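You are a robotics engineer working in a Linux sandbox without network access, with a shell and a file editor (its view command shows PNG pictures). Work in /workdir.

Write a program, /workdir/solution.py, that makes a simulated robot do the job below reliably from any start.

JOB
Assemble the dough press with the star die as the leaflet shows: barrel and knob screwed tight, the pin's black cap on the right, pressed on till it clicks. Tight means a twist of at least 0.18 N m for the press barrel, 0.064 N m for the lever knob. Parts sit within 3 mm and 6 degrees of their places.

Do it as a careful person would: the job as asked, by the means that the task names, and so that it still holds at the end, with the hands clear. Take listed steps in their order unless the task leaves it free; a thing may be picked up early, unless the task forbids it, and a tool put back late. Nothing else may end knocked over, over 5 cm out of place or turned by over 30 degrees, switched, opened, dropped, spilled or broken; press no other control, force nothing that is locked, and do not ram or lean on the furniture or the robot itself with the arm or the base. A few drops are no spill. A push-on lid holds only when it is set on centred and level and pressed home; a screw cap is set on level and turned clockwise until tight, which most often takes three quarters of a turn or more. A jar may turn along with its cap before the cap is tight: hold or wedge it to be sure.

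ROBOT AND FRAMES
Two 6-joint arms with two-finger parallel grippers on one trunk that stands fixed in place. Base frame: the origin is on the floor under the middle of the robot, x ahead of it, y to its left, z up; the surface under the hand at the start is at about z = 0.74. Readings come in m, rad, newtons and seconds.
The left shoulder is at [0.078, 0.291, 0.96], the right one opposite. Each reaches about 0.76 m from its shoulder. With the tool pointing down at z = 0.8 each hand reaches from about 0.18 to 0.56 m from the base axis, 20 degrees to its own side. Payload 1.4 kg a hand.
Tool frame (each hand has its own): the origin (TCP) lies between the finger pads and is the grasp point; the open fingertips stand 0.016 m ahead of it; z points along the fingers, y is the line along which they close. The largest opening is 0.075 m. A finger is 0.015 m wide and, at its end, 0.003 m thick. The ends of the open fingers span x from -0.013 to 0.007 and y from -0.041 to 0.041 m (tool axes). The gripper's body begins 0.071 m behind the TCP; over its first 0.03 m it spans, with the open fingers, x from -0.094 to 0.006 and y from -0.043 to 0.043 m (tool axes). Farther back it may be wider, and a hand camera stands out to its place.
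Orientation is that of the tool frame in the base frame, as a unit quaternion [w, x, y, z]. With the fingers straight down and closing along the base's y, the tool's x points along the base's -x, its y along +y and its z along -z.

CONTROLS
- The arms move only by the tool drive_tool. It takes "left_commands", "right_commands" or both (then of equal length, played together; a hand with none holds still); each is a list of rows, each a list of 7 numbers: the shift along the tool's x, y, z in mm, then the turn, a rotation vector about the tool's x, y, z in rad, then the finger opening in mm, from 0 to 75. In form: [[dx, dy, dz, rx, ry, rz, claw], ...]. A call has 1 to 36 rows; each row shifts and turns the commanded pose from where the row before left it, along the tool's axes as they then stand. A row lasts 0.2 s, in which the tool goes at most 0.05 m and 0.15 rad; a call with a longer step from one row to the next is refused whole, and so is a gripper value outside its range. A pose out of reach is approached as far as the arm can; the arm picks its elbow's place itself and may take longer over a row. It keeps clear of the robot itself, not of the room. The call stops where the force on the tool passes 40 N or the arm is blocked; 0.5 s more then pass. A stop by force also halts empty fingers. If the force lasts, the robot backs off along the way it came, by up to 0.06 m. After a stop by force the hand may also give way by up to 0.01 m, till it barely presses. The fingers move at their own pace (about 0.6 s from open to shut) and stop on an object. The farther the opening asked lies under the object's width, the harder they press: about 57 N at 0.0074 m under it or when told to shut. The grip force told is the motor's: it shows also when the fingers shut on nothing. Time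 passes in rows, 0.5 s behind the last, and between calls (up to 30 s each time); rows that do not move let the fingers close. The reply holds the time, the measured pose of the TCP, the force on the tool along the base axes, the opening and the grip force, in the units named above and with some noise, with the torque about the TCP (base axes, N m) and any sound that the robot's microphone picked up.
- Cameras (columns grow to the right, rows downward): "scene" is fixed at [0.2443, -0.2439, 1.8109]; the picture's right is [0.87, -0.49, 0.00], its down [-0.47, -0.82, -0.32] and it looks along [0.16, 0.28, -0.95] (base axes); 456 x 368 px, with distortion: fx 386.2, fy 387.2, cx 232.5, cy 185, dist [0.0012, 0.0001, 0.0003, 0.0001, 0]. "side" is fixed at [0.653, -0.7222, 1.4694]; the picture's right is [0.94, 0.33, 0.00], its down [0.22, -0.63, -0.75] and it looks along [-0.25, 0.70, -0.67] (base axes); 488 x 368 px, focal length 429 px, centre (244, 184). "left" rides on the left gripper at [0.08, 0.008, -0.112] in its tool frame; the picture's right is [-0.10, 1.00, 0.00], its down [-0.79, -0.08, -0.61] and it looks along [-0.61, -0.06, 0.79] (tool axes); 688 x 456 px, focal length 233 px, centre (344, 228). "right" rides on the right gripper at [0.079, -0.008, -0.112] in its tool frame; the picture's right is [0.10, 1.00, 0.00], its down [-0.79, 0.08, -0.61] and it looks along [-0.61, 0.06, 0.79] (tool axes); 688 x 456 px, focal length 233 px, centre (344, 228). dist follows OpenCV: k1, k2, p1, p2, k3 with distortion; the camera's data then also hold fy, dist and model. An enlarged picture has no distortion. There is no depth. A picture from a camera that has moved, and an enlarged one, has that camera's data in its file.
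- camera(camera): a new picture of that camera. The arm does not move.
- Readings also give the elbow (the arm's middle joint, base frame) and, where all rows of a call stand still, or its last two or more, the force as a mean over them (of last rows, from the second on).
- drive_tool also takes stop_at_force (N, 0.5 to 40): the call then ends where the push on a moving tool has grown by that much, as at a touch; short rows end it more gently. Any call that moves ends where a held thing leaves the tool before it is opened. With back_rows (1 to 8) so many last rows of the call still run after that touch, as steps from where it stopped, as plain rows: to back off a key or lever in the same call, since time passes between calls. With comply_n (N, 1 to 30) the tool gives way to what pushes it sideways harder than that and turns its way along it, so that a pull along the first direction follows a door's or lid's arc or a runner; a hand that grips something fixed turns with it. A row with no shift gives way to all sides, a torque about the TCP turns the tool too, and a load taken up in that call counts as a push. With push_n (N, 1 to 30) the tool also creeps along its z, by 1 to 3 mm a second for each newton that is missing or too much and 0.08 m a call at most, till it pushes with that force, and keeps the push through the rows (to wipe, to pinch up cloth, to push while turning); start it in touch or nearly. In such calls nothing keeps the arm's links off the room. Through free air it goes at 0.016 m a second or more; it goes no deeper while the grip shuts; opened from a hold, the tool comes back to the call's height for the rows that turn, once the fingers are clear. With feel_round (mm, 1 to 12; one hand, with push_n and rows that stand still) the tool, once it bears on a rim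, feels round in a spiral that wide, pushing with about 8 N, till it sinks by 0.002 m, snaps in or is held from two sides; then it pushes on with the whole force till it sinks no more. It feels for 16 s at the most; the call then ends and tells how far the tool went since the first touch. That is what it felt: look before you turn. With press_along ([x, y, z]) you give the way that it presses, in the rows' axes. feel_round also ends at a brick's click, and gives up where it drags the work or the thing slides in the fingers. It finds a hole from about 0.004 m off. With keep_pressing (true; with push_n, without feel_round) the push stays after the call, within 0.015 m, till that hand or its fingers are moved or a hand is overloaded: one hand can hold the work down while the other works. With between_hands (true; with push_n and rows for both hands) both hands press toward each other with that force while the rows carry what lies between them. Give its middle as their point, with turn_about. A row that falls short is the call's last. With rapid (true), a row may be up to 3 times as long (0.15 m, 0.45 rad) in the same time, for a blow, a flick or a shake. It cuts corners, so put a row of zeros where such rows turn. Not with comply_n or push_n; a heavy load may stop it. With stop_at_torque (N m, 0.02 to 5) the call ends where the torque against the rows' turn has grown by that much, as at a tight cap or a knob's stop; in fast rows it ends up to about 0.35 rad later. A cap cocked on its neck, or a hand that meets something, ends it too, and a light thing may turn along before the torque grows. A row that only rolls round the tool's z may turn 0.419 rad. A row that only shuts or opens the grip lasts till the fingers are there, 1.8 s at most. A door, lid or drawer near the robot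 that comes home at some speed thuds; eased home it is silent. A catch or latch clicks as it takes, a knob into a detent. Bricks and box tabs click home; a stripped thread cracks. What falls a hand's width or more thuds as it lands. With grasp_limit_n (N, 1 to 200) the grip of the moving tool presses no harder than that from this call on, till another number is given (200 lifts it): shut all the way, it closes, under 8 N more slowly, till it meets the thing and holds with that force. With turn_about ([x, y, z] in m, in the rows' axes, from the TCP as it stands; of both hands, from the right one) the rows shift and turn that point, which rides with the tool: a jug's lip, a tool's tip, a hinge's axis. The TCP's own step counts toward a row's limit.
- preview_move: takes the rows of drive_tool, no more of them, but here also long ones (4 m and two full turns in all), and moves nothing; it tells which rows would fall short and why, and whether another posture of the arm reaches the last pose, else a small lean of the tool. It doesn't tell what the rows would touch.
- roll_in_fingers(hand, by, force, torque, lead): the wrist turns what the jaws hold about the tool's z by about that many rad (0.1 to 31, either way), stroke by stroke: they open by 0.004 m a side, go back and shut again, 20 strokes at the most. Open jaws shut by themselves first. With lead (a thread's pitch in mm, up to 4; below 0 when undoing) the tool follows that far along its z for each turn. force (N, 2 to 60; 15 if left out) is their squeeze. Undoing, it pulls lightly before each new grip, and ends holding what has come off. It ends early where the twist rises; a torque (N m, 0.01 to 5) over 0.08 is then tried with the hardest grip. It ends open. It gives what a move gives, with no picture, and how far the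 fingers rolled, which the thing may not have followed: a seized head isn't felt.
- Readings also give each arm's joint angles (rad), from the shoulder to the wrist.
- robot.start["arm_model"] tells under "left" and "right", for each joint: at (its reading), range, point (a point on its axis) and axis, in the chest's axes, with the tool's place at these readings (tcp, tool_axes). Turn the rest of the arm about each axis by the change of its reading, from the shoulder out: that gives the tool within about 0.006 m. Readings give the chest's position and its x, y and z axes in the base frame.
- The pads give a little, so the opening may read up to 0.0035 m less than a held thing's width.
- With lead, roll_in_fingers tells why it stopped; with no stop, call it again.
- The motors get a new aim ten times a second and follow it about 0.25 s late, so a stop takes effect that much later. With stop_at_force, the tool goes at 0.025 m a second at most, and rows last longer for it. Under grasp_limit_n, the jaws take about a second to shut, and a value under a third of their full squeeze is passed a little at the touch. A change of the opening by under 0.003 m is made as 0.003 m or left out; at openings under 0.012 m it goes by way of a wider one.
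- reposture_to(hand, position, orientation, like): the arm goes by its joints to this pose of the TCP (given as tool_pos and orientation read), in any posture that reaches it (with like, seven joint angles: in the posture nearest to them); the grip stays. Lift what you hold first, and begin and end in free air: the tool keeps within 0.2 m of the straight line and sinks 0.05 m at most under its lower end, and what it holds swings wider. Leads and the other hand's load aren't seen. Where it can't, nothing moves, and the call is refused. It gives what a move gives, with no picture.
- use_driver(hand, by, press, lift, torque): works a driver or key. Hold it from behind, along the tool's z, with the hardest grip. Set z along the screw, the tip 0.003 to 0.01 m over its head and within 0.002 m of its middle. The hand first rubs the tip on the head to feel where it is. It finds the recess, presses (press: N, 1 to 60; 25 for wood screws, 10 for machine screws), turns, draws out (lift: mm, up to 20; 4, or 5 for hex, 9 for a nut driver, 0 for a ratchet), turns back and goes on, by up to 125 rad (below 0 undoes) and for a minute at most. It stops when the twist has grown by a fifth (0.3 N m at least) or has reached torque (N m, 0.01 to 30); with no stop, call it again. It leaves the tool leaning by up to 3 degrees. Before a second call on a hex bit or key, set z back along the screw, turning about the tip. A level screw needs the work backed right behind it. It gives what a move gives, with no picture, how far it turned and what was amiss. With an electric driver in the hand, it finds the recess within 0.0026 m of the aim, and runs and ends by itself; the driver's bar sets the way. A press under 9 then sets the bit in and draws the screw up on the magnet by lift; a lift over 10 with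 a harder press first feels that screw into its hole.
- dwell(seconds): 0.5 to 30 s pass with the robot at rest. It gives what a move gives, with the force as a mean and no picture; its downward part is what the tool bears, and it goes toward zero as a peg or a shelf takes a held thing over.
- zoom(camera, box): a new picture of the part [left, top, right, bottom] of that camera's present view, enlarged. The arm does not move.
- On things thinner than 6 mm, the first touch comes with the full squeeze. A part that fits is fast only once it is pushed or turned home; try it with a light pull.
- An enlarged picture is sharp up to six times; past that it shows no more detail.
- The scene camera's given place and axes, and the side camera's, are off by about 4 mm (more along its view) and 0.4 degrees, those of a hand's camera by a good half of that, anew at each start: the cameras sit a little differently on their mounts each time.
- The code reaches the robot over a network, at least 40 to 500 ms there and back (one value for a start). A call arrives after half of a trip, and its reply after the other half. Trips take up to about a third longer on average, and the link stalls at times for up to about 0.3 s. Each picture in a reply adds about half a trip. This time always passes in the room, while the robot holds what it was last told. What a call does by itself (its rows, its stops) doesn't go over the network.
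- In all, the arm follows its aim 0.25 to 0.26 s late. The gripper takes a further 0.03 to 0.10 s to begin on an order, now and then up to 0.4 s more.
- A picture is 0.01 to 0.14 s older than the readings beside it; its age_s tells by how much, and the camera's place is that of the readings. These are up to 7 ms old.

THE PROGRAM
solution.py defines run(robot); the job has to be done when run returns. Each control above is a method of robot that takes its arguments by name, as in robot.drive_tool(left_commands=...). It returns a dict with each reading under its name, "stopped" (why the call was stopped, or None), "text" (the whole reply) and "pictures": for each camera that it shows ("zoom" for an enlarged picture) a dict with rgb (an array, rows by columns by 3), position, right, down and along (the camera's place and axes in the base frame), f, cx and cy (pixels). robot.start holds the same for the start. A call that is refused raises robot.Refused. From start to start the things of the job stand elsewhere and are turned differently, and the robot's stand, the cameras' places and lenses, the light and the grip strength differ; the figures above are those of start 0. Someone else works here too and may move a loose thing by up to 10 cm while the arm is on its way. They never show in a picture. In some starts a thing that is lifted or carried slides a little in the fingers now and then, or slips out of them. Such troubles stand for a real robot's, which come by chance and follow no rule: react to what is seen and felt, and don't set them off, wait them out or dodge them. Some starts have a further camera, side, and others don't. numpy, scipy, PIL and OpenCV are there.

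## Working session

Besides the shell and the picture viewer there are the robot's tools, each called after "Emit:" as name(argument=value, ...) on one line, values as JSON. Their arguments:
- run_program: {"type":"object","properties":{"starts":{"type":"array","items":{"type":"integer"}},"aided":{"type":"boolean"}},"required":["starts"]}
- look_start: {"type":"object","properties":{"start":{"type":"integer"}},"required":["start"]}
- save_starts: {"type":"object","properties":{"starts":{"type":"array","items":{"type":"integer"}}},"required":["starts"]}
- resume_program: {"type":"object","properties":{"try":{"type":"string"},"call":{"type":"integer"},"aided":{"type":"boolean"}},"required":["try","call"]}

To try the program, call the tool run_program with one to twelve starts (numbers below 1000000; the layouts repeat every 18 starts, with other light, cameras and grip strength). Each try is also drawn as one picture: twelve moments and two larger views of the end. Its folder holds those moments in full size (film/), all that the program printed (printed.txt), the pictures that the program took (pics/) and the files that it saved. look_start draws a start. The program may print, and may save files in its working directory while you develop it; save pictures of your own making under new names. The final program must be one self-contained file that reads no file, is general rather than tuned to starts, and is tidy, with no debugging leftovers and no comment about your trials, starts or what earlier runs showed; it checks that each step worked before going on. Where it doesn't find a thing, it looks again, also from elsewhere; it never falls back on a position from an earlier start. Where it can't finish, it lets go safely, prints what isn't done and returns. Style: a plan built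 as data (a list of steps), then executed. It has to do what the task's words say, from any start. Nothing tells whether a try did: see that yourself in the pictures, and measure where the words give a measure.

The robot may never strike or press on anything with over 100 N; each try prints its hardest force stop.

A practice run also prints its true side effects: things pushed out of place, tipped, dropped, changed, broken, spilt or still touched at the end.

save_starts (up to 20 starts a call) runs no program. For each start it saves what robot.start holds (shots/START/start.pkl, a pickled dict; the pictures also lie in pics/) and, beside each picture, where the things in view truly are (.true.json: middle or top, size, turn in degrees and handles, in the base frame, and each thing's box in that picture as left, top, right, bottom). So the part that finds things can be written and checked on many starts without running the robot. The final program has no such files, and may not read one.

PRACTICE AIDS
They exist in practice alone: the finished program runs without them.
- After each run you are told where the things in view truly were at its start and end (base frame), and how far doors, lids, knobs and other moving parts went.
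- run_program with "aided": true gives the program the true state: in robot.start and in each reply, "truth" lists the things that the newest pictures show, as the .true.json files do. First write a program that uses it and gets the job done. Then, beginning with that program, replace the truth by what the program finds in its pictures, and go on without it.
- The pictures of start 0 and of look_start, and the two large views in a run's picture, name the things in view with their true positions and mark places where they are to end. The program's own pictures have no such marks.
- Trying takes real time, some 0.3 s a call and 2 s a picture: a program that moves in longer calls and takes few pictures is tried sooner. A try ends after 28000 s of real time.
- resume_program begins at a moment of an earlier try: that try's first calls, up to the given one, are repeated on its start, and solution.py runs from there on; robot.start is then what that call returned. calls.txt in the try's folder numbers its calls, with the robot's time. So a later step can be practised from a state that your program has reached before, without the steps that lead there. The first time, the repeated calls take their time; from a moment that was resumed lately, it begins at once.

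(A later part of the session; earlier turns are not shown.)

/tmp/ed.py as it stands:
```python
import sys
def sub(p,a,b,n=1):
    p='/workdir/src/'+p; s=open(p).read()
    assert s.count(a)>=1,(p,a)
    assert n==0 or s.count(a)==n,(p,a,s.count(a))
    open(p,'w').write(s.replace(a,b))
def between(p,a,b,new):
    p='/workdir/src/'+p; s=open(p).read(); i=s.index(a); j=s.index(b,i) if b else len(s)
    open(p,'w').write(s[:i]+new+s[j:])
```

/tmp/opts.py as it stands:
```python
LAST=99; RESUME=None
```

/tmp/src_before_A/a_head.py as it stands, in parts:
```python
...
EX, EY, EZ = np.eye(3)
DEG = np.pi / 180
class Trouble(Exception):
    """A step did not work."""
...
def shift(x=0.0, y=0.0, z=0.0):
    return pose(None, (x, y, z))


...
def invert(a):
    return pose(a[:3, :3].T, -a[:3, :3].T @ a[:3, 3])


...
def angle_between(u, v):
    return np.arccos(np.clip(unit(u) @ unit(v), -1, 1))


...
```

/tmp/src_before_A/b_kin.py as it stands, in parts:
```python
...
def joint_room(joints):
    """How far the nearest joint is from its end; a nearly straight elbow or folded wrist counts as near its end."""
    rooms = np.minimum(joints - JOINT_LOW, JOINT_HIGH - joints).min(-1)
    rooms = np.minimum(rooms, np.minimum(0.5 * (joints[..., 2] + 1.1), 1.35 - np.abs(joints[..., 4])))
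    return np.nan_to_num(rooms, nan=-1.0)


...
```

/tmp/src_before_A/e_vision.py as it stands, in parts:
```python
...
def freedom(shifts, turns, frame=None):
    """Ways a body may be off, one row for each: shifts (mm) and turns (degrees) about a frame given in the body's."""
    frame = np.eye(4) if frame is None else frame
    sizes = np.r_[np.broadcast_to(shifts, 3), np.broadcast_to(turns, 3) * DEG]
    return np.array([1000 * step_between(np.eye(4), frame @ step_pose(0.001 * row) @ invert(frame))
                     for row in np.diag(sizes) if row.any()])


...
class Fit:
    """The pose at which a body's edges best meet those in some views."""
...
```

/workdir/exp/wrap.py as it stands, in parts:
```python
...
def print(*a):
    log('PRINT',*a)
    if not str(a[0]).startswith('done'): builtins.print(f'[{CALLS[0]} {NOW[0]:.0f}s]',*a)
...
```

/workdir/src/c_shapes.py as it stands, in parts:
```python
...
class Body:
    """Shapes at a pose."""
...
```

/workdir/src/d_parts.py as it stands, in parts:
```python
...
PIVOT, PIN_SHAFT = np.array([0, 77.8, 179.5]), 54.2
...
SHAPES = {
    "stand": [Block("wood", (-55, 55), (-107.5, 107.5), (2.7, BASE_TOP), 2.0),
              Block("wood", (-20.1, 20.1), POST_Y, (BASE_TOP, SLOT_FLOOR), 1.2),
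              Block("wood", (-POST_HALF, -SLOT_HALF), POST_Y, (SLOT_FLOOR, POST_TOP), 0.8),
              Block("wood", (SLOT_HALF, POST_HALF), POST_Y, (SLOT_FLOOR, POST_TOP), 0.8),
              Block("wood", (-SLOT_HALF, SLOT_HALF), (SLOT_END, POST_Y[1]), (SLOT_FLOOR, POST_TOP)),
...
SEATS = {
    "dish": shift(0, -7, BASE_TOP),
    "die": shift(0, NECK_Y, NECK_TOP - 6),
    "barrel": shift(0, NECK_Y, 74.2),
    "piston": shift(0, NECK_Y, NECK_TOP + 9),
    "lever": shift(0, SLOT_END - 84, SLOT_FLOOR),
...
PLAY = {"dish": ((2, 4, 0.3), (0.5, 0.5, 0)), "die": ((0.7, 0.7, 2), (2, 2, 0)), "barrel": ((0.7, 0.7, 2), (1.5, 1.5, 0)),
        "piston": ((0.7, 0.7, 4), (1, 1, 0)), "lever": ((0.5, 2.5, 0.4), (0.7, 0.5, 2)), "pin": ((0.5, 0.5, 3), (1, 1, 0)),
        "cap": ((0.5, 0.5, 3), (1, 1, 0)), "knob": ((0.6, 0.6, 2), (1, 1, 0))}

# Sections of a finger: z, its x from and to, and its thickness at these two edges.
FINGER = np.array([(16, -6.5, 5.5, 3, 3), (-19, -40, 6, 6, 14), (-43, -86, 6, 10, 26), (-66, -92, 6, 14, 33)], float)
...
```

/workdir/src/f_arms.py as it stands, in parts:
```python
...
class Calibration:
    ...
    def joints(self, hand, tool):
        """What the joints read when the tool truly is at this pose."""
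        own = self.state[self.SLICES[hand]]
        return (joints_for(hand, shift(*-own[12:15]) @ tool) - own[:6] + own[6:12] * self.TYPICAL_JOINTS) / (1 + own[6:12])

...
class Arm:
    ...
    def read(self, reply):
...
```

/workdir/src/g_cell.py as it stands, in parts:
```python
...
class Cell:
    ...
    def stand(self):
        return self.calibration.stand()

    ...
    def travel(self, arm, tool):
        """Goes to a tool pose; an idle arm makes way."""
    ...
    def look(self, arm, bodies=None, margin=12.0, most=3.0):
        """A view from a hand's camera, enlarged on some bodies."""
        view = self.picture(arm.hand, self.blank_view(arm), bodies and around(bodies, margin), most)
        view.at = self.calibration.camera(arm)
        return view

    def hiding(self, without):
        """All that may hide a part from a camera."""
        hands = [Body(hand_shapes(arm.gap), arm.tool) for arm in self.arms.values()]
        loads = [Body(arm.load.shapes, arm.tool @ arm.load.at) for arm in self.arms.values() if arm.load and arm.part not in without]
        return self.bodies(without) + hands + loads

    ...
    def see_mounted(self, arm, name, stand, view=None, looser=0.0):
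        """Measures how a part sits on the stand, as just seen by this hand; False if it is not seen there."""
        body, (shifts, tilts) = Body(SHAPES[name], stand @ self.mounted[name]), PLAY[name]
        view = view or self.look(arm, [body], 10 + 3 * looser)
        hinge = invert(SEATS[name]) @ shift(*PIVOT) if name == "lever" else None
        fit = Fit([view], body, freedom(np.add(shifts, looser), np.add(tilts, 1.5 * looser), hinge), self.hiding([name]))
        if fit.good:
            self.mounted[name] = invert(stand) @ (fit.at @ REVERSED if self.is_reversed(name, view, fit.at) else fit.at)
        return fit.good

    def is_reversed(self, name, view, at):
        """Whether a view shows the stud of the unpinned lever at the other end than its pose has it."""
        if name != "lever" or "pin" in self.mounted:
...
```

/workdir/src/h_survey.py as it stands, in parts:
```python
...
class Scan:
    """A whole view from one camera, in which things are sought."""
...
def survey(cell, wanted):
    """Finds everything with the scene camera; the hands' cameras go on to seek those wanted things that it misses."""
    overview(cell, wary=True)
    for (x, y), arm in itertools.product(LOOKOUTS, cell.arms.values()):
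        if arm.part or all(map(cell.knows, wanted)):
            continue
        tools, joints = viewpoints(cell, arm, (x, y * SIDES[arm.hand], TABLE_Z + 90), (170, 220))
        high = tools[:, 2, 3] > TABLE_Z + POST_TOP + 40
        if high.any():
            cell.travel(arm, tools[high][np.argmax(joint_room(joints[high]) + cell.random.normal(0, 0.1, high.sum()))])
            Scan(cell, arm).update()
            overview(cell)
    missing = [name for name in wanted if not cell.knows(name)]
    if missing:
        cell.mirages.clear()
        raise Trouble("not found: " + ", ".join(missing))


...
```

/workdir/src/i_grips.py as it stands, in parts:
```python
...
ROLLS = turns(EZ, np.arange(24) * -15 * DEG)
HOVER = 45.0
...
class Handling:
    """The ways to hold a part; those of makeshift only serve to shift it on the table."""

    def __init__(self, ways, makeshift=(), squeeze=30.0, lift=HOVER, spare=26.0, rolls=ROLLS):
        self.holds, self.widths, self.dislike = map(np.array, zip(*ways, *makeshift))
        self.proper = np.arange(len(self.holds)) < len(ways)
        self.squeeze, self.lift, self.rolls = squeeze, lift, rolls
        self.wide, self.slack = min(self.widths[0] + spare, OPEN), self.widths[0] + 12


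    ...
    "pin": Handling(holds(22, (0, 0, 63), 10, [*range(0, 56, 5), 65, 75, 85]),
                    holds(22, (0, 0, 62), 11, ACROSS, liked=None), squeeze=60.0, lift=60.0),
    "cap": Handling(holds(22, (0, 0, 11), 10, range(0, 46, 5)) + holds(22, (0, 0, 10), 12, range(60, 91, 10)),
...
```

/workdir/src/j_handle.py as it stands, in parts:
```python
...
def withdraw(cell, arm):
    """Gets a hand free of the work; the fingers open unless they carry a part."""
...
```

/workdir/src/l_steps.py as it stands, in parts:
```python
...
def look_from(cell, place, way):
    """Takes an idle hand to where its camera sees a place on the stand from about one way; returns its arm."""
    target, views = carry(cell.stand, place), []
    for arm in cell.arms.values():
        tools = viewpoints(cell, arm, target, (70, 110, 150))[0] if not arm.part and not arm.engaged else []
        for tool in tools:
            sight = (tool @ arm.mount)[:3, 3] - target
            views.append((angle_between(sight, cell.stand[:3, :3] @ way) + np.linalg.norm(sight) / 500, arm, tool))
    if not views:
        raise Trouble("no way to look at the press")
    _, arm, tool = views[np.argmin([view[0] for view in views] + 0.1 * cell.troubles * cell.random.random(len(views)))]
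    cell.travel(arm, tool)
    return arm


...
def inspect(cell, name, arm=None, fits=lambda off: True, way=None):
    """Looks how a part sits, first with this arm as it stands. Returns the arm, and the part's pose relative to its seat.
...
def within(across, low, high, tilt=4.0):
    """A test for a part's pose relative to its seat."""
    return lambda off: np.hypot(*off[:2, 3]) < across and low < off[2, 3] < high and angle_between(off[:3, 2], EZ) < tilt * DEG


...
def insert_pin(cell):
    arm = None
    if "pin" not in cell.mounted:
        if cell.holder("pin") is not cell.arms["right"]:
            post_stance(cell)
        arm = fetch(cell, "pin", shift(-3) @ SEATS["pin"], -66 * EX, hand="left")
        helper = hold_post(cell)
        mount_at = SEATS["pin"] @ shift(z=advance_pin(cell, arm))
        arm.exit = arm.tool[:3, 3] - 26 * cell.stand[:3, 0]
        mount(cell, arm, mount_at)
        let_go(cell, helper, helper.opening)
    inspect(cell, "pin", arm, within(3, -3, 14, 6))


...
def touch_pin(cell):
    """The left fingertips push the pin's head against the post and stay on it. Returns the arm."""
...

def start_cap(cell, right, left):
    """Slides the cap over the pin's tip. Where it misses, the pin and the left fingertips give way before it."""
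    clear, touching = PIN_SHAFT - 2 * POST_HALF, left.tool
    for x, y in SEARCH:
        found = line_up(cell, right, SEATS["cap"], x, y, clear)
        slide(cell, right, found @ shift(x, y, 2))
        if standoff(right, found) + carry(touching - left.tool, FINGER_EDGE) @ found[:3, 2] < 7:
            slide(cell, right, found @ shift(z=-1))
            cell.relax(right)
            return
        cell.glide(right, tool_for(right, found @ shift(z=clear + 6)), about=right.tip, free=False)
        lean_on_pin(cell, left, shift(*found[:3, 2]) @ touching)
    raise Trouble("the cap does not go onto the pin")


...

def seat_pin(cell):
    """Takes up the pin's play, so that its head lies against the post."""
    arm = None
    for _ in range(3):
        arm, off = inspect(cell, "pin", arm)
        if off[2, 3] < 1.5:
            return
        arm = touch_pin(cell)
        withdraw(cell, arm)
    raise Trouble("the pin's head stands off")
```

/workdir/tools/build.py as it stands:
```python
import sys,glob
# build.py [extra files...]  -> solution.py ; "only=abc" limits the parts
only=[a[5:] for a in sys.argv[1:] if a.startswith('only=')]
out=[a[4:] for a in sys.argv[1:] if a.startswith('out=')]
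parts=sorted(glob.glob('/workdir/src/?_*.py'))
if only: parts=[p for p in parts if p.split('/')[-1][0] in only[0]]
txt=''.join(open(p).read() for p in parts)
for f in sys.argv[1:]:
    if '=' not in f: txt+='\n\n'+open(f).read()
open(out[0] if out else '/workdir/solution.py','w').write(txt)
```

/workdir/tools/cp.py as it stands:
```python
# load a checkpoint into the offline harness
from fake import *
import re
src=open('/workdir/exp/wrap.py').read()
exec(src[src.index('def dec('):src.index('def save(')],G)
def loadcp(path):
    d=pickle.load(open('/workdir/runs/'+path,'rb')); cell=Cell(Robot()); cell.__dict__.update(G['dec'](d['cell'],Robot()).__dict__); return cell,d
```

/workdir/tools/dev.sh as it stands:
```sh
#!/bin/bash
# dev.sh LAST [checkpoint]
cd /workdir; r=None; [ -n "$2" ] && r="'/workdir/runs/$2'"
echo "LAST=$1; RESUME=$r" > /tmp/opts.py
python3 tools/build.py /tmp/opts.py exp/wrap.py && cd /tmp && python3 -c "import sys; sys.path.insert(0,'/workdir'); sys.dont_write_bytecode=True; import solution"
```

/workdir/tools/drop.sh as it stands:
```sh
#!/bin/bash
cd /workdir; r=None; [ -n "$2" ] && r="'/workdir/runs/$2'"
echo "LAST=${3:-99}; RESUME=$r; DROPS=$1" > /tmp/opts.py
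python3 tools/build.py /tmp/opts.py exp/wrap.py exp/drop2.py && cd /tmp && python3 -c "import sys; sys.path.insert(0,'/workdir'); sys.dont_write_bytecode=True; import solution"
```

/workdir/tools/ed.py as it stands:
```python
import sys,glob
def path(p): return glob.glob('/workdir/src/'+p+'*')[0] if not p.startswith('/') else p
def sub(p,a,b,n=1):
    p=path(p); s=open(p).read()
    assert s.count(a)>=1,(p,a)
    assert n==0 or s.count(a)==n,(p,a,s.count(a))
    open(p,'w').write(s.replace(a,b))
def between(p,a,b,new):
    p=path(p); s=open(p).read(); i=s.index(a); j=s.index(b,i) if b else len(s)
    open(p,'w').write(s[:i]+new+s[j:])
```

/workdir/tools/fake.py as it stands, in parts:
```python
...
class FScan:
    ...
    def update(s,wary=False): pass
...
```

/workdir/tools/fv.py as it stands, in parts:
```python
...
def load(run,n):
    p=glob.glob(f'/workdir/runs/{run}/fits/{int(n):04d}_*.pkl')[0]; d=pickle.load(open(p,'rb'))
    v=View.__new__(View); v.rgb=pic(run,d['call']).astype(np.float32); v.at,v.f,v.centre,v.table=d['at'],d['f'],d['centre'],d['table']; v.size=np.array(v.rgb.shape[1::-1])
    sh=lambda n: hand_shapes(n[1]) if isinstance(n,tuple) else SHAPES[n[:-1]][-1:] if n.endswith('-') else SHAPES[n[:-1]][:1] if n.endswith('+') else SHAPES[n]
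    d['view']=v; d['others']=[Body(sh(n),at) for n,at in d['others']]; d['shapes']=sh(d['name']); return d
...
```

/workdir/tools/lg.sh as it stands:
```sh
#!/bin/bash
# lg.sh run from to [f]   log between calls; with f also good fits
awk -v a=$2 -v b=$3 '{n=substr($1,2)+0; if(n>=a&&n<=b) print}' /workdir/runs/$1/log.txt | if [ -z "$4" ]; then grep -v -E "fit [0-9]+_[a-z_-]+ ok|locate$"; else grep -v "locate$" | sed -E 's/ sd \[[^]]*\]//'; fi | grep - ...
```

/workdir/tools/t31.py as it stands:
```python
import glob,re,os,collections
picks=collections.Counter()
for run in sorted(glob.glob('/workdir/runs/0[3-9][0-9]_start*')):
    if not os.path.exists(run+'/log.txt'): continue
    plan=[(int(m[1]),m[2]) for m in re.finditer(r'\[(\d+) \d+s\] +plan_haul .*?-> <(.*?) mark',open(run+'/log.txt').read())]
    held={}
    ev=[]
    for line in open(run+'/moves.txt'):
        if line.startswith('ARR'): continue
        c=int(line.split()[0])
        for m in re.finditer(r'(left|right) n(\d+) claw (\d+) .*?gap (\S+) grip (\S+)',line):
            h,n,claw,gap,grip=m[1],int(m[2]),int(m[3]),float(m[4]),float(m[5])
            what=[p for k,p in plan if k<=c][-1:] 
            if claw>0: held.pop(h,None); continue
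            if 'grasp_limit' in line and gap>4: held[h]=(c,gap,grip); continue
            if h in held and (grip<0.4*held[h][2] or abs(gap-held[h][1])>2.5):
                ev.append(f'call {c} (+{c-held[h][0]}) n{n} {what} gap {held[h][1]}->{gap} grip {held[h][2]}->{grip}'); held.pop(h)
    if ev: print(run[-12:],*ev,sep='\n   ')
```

View /workdir/view/a.png

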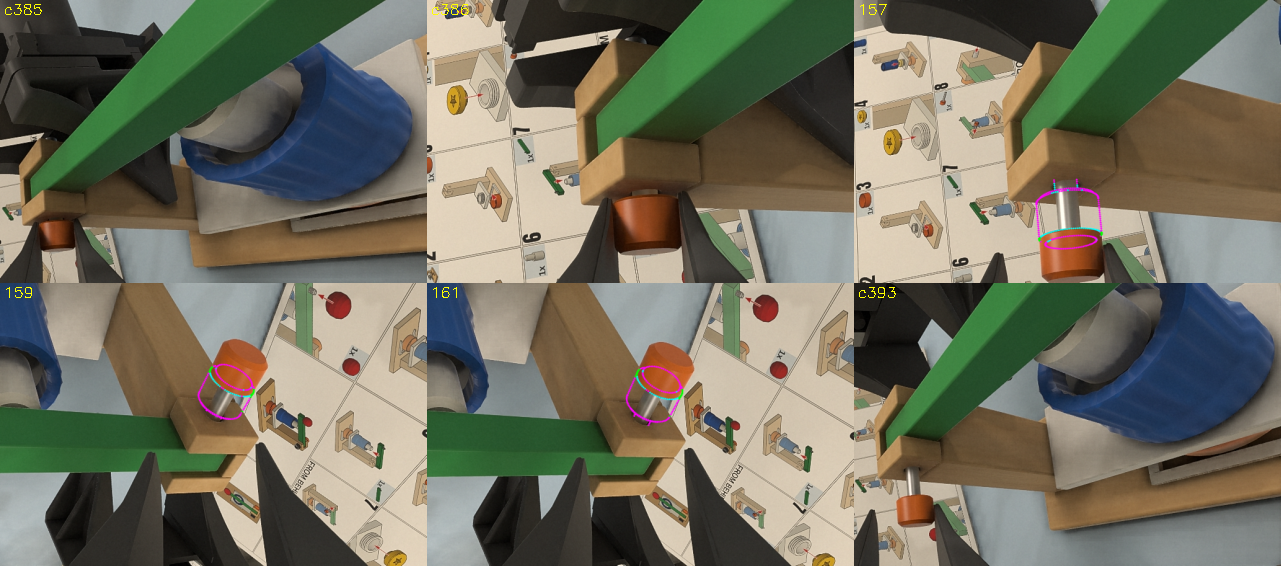

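```bash
cd /workdir; cat > /tmp/e2.py <<'EOF'
import sys; sys.path.insert(0,'/workdir/tools')
from ed import *
between('g_cell','''        """Measures how a part sits on the stand, as just''','''        if fit.good:
            self.mounted[name] = invert''','''        """Measures how a part sits on the stand, as just seen by this hand; False if it is not seen there.

        A looser search also follows the way on which the part comes out.
        """
        at, (shifts, tilts) = stand @ self.mounted[name], PLAY[name]
        bodies = [Body(SHAPES[name], at @ shift(*count * STEPS_OUT.get(name, 5 * EZ))) for count in range(4 if looser else 1)]
        view = view or self.look(arm, bodies, 10 + 3 * looser)
        hinge = invert(SEATS[name]) @ shift(*PIVOT) if name == "lever" else None
        modes = freedom(np.add(shifts, looser), np.add(tilts, 1.5 * looser), hinge)
        fit = max((Fit([view], body, modes, self.hiding([name])) for body in bodies), key=lambda fit: fit.merit)
''')
sub('d_parts','''"knob": ((0.6, 0.6, 2), (1, 1, 0))}
''','''"knob": ((0.6, 0.6, 2), (1, 1, 0))}
STEPS_OUT = {"dish": -12 * EY, "lever": -8 * EY, "pin": 12 * EZ}
''')
sub('i_grips','lift=HOVER, spare=26.0, rolls=ROLLS):','lift=HOVER, spare=26.0, play=12.0, rolls=ROLLS):')
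sub('i_grips','self.widths[0] + 12','self.widths[0] + play')
sub('i_grips','squeeze=60.0, lift=60.0),','squeeze=60.0, lift=60.0, play=22.0),')
sub('i_grips','''    """The ways to hold a part; those of makeshift only serve to shift it on the table."""''','''    """The ways to hold a part; those of makeshift only serve to shift it on the table.

    The fingers open wider than the part by spare on the table, and by play at the stand.
    """''')
sub('l_steps','''    """Takes an idle hand to where its camera sees a place on the stand from about one way; returns its arm."""''','''    """Takes an idle hand to a fresh spot from which it sees a place on the stand from about one way; returns its arm."""''')
sub('l_steps','''            sight = (tool @ arm.mount)[:3, 3] - target
            views.append((angle_between(sight, cell.stand[:3, :3] @ way) + np.linalg.norm(sight) / 500, arm, tool))''','''            sight, now = ((at @ arm.mount)[:3, 3] - target for at in (tool, arm.tool))
            stale = angle_between(sight, now) < 12 * DEG
            views.append((angle_between(sight, cell.stand[:3, :3] @ way) + np.linalg.norm(sight) / 500 + stale, arm, tool))''')
sub('l_steps','''    inspect(cell, "pin", arm, within(3, -3, 14, 6))
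''','''    seat_pin(cell, arm, 10.0)
''')
between('l_steps','def seat_pin(cell):',None,'')
sub('l_steps','''def start_cap(cell, right, left):''','''def seat_pin(cell, arm=None, bearable=1.5):
    """Pushes the pin on until its head is near enough to the post."""
    for _ in range(3):
        arm, off = inspect(cell, "pin", arm, within(4, -3, 42, 8))
        if off[2, 3] < bearable:
            return
        arm = touch_pin(cell)
        withdraw(cell, arm)
    raise Trouble("the pin's head stands off")


def start_cap(cell, right, left):''')
sub('h_survey','''            cell.travel(arm, tools[high][np.argmax(joint_room(joints[high]) + cell.random.normal(0, 0.1, high.sum()))])
            Scan(cell, arm).update()''','''            with suppress(Trouble):  # Another lookout may serve.
                cell.travel(arm, tools[high][np.argmax(joint_room(joints[high]) + cell.random.normal(0, 0.1, high.sum()))])
            Scan(cell, arm).update()''')
p=path('l_steps'); s=open(p).read().rstrip()+'\n'; open(p,'w').write(s)
EOF
python3 /tmp/e2.py; tail -5 src/l_steps.py; ls runs/041_start46/*.pkl; python3 tools/build.py; tools/py fake.py -q 10; sed -n 120,200p exp/wrap.py
```

```text
            cell.glide(arm, hinge @ turn(EZ, (x + np.sign(x)) / y) @ invert(hinge) @ arm.tool, 2, free=False)
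            cell.calibration.doubt_stand(1.5)
            see_threaded(cell, arm, "knob")
        let_go(cell, arm, handling.slack)
    raise Trouble("the lever does not stay in the middle")
runs/041_start46/cp_0.pkl
runs/041_start46/cp_107.pkl
runs/041_start46/cp_163.pkl
runs/041_start46/cp_20.pkl
runs/041_start46/cp_242.pkl
runs/041_start46/cp_284.pkl
runs/041_start46/cp_32.pkl
runs/041_start46/cp_340.pkl
runs/041_start46/cp_408.pkl
runs/041_start46/cp_436.pkl
runs/041_start46/cp_45.pkl
runs/041_start46/cp_481.pkl
runs/041_start46/cp_524.pkl
runs/041_start46/cp_529.pkl
runs/041_start46/cp_534.pkl
runs/041_start46/cp_81.pkl
runs/041_start46/start.pkl
runs/041_start46/tp_400.pkl
runs/041_start46/tp_431.pkl
runs/041_start46/tp_475.pkl
runs/041_start46/tp_520.pkl
runs/041_start46/tp_525.pkl
runs/041_start46/tp_530.pkl
runs/041_start46/tp_535.pkl
LAYOUT 10 cpu 30s move 621s stand [ 500.   10. -109.] carries 1 rests 2

    if not s: return
    S=on_table(*1000*np.array(s['centre'][:2]),s['yaw']*DEG)
    log('  true stand',placing(S)*[1,1,1/DEG],'believed',placing(cell.stand)*[1,1,1/DEG],*[f"{n} {carry(invert(S),1000*np.array(TRUTH[NAMES[n]]['centre'])).round(1)}" for n in list(cell.mounted)[-2:] if NAMES[n] in TRUTH])
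_run=run
def run(robot):
    spy=Spy(robot); skip=set(); _Cell=Cell.__init__
    if RESUME:
        d=pickle.load(open(RESUME,'rb')); spy.start=pickle.load(open(os.path.dirname(RESUME)+'/start.pkl','rb')); CALLS[0]=d['calls']; TRUTH.update(d['truth']); skip=set(range(d['step']))
    pickle.dump(spy.start,open('start.pkl','wb'))
    def init(s,r):
        _Cell(s,r); CELL.append(s)
        if RESUME: s.__dict__.update(dec(d['cell'],spy).__dict__)
    Cell.__init__=init
    for i,entry in enumerate(PLAN):
        def step(cell,i=i,action=entry[2],**o):
            if i in skip or i>LAST and i<len(PLAN)-1: return skip.discard(i)
            log('STEP',i,PLAN[i][0],f'cpu {time.process_time()-CPU0:.0f}'); save(cell,i)
            action(cell,**o); true_report(cell)
        PLAN[i]=(*entry[:2],step,*entry[3:])
    try: _run(spy)
    except Exception:
        log(traceback.format_exc()); builtins.print(traceback.format_exc()[-900:])
    builtins.print('end',CALLS[0],f'{NOW[0]:.0f}s cpu {time.process_time()-CPU0:.0f}')
```

```bash
cd /workdir; cat > tools/t33.py <<'EOF'
import pickle, numpy as np, sys
sys.path.insert(0,'/workdir')
from cp import *
d=pickle.load(open('/workdir/runs/041_start46/tp_400.pkl','rb'))
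d['step']=10
d['cell'][2]['mounted'][1]['pin']=('raw',SEATS['pin']@shift(z=3))
pickle.dump(d,open('/workdir/runs/041_start46/xp_400.pkl','wb'))
print(d['calls'], list(d['cell'][2]['mounted'][1]))
EOF
tools/py t33.py; tools/dev.sh 11 041_start46/xp_400.pkl
```

```text
400 ['dish', 'die', 'barrel', 'piston', 'lever', 'pin']
```

Emit:
resume_program(try="041_start46", call=400, aided=true)

```text
start 46: the program ran to its end; ended at 652 s after 54 calls; force stops 0; side effects: none; picture: runs/042_start46/film.png
truly, at the start (base frame, m): press stand middle [0.548, 0.019, 0.837], turned -94.0 degrees; catch dish middle [0.372, 0.138, 0.751], turned -45.0 degrees; star die middle [0.449, -0.094, 0.747], turned 28.0 degrees; press piston middle [0.534, -0.192, 0.777], turned 168.0 degrees; press lever middle [0.44, 0.239, 0.756], turned 88.0 degrees; pivot pin middle [0.499, 0.138, 0.78], turned 70.0 degrees; press barrel middle [0.605, -0.143, 0.766], turned 90.0 degrees; pin cap middle [0.44, -0.268, 0.749], turned 177.0 degrees; lever knob middle [0.346, -0.033, 0.757], turned 173.0 degrees; noodle die middle [0.378, -0.2, 0.747], turned 90.0 degrees; pin block middle [0.499, 0.138, 0.762], turned -110.0 degrees; salt dough tub middle [0.408, -0.43, 0.771], turned -78.0 degrees; play colour box middle [0.533, -0.425, 0.765], turned -97.0 degrees
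truly, at the end (base frame, m): press stand middle [0.5, 0.019, 0.837], turned -105.0 degrees; catch dish middle [0.494, 0.02, 0.771], turned -28.0 degrees; star die middle [0.492, 0.02, 0.825], turned 29.0 degrees; press piston middle [0.492, 0.021, 0.87], turned -178.0 degrees; press lever middle [0.504, 0.017, 0.924], turned -105.0 degrees; pivot pin middle [0.575, 0.0, 0.919], turned -15.0 degrees; press barrel middle [0.492, 0.021, 0.85], turned -105.0 degrees; pin cap middle [0.566, -0.031, 0.919], turned 165.0 degrees; lever knob middle [0.346, -0.033, 0.757], turned 173.0 degrees; door lever middle [0.138, 0.472, 1.021], turned to -0.0 degrees (shut 0.0, open 40.0); salt dough tub middle [0.408, -0.43, 0.771], turned -78.0 degrees; noodle die middle [0.378, -0.2, 0.747], turned 90.0 degrees; door middle [-0.15, 0.472, 0.999], turned to 0.0 degrees (shut 0.0, open 100.0); play colour box middle [0.533, -0.425, 0.765], turned -97.0 degrees; brown carton left bottom flap middle [0.373, -0.615, 0.748], turned to 0.0 degrees (shut 90.0, open 0.0); pin block middle [0.5, 0.138, 0.762], turned -110.0 degrees
truly, parts that move: door turns from 0 (shut) to 100 (open) degrees: 0 at the start, 0 to 0 on the way, 0 at the end; brown carton left bottom flap turns from 90 (shut) to 0 (open) degrees: 0 at the start, 0 to 0 on the way, 0 at the end; brown carton front bottom flap turns from 90 (shut) to 0 (open) degrees: 0 at the start, 0 to 0 on the way, 0 at the end; brown carton left wall turns from 90 (shut) to 0 (open) degrees: 2 at the start, 2 to 2 on the way, 2 at the end; brown carton left top flap turns from 90 (shut) to 0 (open) degrees: 0 at the start, 0 to 0 on the way, 0 at the end; door lever turns from 0 (shut) to 40 (open) degrees: -0 at the start, -0 to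 -0 on the way, -0 at the end
end 454 652s cpu 5
```

```bash
cd /workdir; python3 tools/t31.py | tail -30 | cut -c1-200; cat exp/drop2.py; tools/lg.sh 041_start48 325 375 | head -40
```

```text
s/030_start5
   call 119 (+3) n23 ['barrel right hold 35'] gap 48.3->3.2 grip 27.2->0.2
   call 386 (+1) n5 ['cap right hold 5'] gap 21.0->21.7 grip 57.1->0.2
/032_start10
   call 266 (+3) n19 ['lever left hold 7'] gap 15.6->0.0 grip 36.3->18.9
   call 406 (+3) n17 ['cap right hold 5'] gap 20.7->0.0 grip 57.6->42.5
/033_start11
   call 127 (+1) n5 ['lever left hold 10'] gap 15.6->0.0 grip 36.8->45.0
/036_start15
   call 143 (+3) n22 ['barrel left hold 1'] gap 49.0->0.0 grip 29.7->10.5
   call 181 (+3) n19 ['knob left hold 2'] gap 32.9->0.0 grip 28.5->41.6
   call 420 (+3) n20 ['lever left hold 7'] gap 15.6->0.0 grip 37.2->0.1
s/036_start2
   call 256 (+5) n21 ['piston right hold 4'] gap 23.0->0.0 grip 29.5->19.3
s/037_start2
   call 364 (+1) n5 ['lever left hold 38'] gap 15.8->0.0 grip 38.1->46.4
/038_start17
   call 272 (+5) n4 ['lever left hold 66'] gap 6.7->0.0 grip 42.5->0.0
/040_start42
   call 287 (+1) n5 ['lever left hold 38'] gap 15.6->16.5 grip 42.8->0.0
   call 334 (+1) n5 ['lever left hold 38'] gap 15.6->16.3 grip 42.7->0.4
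   call 383 (+1) n5 ['lever left hold 84'] gap 21.5->5.0 grip 41.1->0.2
/040_start47
   call 286 (+1) n5 ['lever left hold 38'] gap 15.6->0.0 grip 36.2->39.7
/041_start48
   call 340 (+1) n5 ['lever left hold 8'] gap 15.8->9.7 grip 35.5->0.0
# dev only: the fingers lose some parts once in mid travel; the normal plan has to recover
_n=int(os.getcwd().split('start')[-1]) if 'start' in os.getcwd() else 0
RNG=np.random.default_rng(_n); TODROP=set(DROPS[_n%len(DROPS)].split()); ARMED=[None]
_go=Cell.go
def go(s,arm,goal):
    ARMED[0]=arm if arm.part in TODROP else None
    try: return _go(s,arm,goal)
    finally: ARMED[0]=None
Cell.go=go
_drive=Cell.drive
def drive(s,aims,**o):
    arm=ARMED[0]
    if arm is None or arm not in aims: return _drive(s,aims,**o)
    ARMED[0]=None; TODROP.discard(arm.part)
    path=arm.paced(aims[arm]); k=min(int(RNG.integers(4,14)),len(path)-2); path=path[:k+2]; rows=arm.rows(path)
    for r in rows[k:]: r[6]=min(arm.gap+12,75.0)
    rows+= [[0,0,0,0,0,0,rows[-1][6]]]*2+[[0,0,0,0,0,0,0.0]]*5
    s.take_in(s.robot.drive_tool(**{arm.hand+'_commands':rows})); arm.aim=path[-1]
    print('INJECTED DROP',arm.part,'at',arm.tool[:3,3].round())
    return 'the held thing has left the tool'
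Cell.drive=drive
[332 530s] fit 0145_lever- BAD sup 0.06 cov 0.00 n 35 f 410 moved [0.1 -0.1 -0. 0. 0. 0.] sd [0.5 0.5 0.7 0. 0. 0.] stud_evidence
[332 530s] put_down <lever left hold 9 mark 0.55 rest (array([335., 240., 740.]), 0)> 
[333 530s] plan_haul lever .. -> <lever left hold 8 mark 0.75 rest None> 
[335 538s] fit 0147_lever- BAD sup 0.42 cov 0.56 n 36 f 420 moved [0.4 0.3 0.1 0. 0. 0.] sd [0.2 0.3 0.6 0. 0. 0.] stud_evidence
[335 538s] fit 0148_lever- BAD sup 0.16 cov 0.05 n 22 f 420 moved [0.1 0.1 -0.2 0. 0. 0.] sd [0.7 0.7 0.6 0. 0. 0.] stud_evidence
[338 542s] fit 0150_lever- BAD sup 0.35 cov 0.61 n 45 f 356 moved [0.2 0.2 0.1 0. 0. 0.] sd [0.2 0.4 0.5 0. 0. 0.] stud_evidence
[338 542s] fit 0151_lever- BAD sup 0.03 cov 0.10 n 20 f 356 moved [0. 0. -0. 0. 0. 0.] sd [0.7 0.7 0.7 0. 0. 0.] stud_evidence
[340 545s] TROUBLE the lever is not seen in the fingers check_load<pick<fetch<lay_lever
[340 545s] PRINT trouble with 'lay the lever in the slot': the lever is not seen in the fingers
[341 545s] TRUE-MOVE press lever 27 mm to [316. 243. 748.] tilt 90
[341 545s] STOP drive_tool stopped in row 1 (left hand): the held thing left the tool; the commanded pose is now the measured one
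[348 557s] survey .. 
[349 557s] STEP 9 lay the lever in the slot cpu 53
[353 565s] fit 0165_lever BAD sup 0.40 cov 0.61 n 524 f 699 moved [3.3 -0. 0. -0. -0. -0.5] sd [0.1 0.3 0. 0. 0. 0.1] rate_poses
[353 565s] fit 0166_lever BAD sup 0.40 cov 0.86 n 407 f 699 moved [-3.3 -0. 0. 0. 0. -0.5] sd [0.1 0.3 0. 0. 0. 0.1] rate_poses
[353 565s] fit 0171_lever- BAD sup 0.03 cov 0.15 n 39 f 699 moved [0. -0. -0.2 0. 0. 0.] sd [0.6 0.7 0.5 0. 0. 0.] stud_evidence
[353 565s] fit 0172_lever- BAD sup 0.11 cov 0.88 n 26 f 699 moved [-0. 0. -0.2 0. 0. 0.] sd [0.7 0.7 0.5 0. 0. 0.] stud_evidence
[353 565s] fit 0173_lever- BAD sup 0.14 cov 0.02 n 44 f 699 moved [-0.3 0.1 -0.2 0. 0. 0.] sd [0.4 0.6 0.4 0. 0. 0.] stud_evidence
[353 565s] fit 0174_lever- BAD sup 0.00 cov 0.18 n 0 f 699 moved [0. 0. 0. 0. 0. 0.] sd [0.7 0.7 0.7 0. 0. 0.] stud_evidence
[353 565s] fit 0175_lever- BAD sup 0.61 cov 0.45 n 13 f 699 moved [-0.2 -0.1 -0. 0. 0. 0.] sd [0.4 0.5 0.4 0. 0. 0.] stud_evidence
[353 565s] fit 0176_lever- BAD sup 0.10 cov 0.11 n 26 f 699 moved [-0.2 0.1 -0.1 0. 0. 0.] sd [0.6 0.7 0.5 0. 0. 0.] stud_evidence
[355 569s] fit 0184_lever- BAD sup 0.00 cov 0.01 n 0 f 648 moved [0. 0. 0. 0. 0. 0.] sd [0.7 0.7 0.7 0. 0. 0.] stud_evidence
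[355 569s] fit 0185_lever- BAD sup 0.07 cov 0.07 n 40 f 648 moved [0. -0. -0.1 0. 0. 0.] sd [0.6 0.4 0.5 0. 0. 0.] stud_evidence
[355 569s] fit 0186_lever- BAD sup 0.00 cov 0.00 n 0 f 648 moved [0. 0. 0. 0. 0. 0.] sd [0.7 0.7 0.7 0. 0. 0.] stud_evidence
[355 569s] fit 0187_lever- BAD sup 0.20 cov 0.05 n 40 f 648 moved [-0. -0.1 -0. 0. 0. 0.] sd [0.6 0.3 0.5 0. 0. 0.] stud_evidence
[355 569s] fit 0188_lever- BAD sup 0.32 cov 0.52 n 30 f 648 moved [-0.1 0.1 -0. 0. 0. 0.] sd [0.5 0.5 0.4 0. 0. 0.] stud_evidence
[355 569s] fit 0189_lever- BAD sup 0.14 cov 0.15 n 12 f 648 moved [0.1 0. 0.1 0. 0. 0.] sd [0.6 0.6 0.6 0. 0. 0.] stud_evidence
[357 574s] fit 0197_lever- BAD sup 0.14 cov 0.02 n 27 f 600 moved [-0.1 0.1 -0.1 0. 0. 0.] sd [0.5 0.5 0.6 0. 0. 0.] stud_evidence
[357 574s] fit 0198_lever- BAD sup 0.00 cov 0.00 n 0 f 600 moved [0. 0. 0. 0. 0. 0.] sd [0.7 0.7 0.7 0. 0. 0.] stud_evidence
[357 574s] fit 0199_lever- BAD sup 0.15 cov 0.14 n 12 f 600 moved [-0. 0.1 0.1 0. 0. 0.] sd [0.6 0.6 0.6 0. 0. 0.] stud_evidence
[357 574s] fit 0200_lever- BAD sup 0.24 cov 0.07 n 26 f 600 moved [0. -0. 0. 0. 0. 0.] sd [0.6 0.6 0.4 0. 0. 0.] stud_evidence
[357 574s] fit 0202_lever- BAD sup 0.00 cov 0.15 n 0 f 600 moved [0. 0. 0. 0. 0. 0.] sd [0.7 0.7 0.7 0. 0. 0.] stud_evidence
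[360 578s] fit 0204_lever BAD sup 0.31 cov 0.63 n 491 f 697 moved [0.3 -0.1 0. -0. -0. -0.3] sd [0.1 0.1 0. 0. 0. 0.1] rate_poses
[360 578s] fit 0205_lever BAD sup 0.34 cov 0.71 n 398 f 697 moved [-0.3 0.1 0. 0. 0. -0.3] sd [0.1 0.1 0. 0. 0. 0.1] rate_poses
[360 578s] fit 0210_lever- BAD sup 0.04 cov 0.01 n 43 f 697 moved [0.1 -0.1 -0.1 0. 0. 0.] sd [0.5 0.6 0.6 0. 0. 0.] stud_evidence
[360 578s] fit 0211_lever- BAD sup 0.01 cov 0.10 n 27 f 697 moved [-0. 0. -0. 0. 0. 0.] sd [0.7 0.7 0.7 0. 0. 0.] stud_evidence
[360 578s] fit 0212_lever- BAD sup 0.05 cov 0.06 n 39 f 697 moved [0.1 -0.1 0.1 0. 0. 0.] sd [0.7 0.6 0.4 0. 0. 0.] stud_evidence
[360 578s] fit 0213_lever- BAD sup 0.00 cov 0.00 n 0 f 697 moved [0. 0. 0. 0. 0. 0.] sd [0.7 0.7 0.7 0. 0. 0.] stud_evidence
[360 578s] fit 0215_lever- BAD sup 0.05 cov 0.09 n 26 f 697 moved [0.1 -0.1 0.1 0. 0. 0.] sd [0.7 0.7 0.6 0. 0. 0.] stud_evidence
[360 578s] examine lever 
```

```bash
cd /workdir; tools/drop.sh "['pin knob','pin cap','knob die cap','pin dish']"
```

```text
(no output)
```

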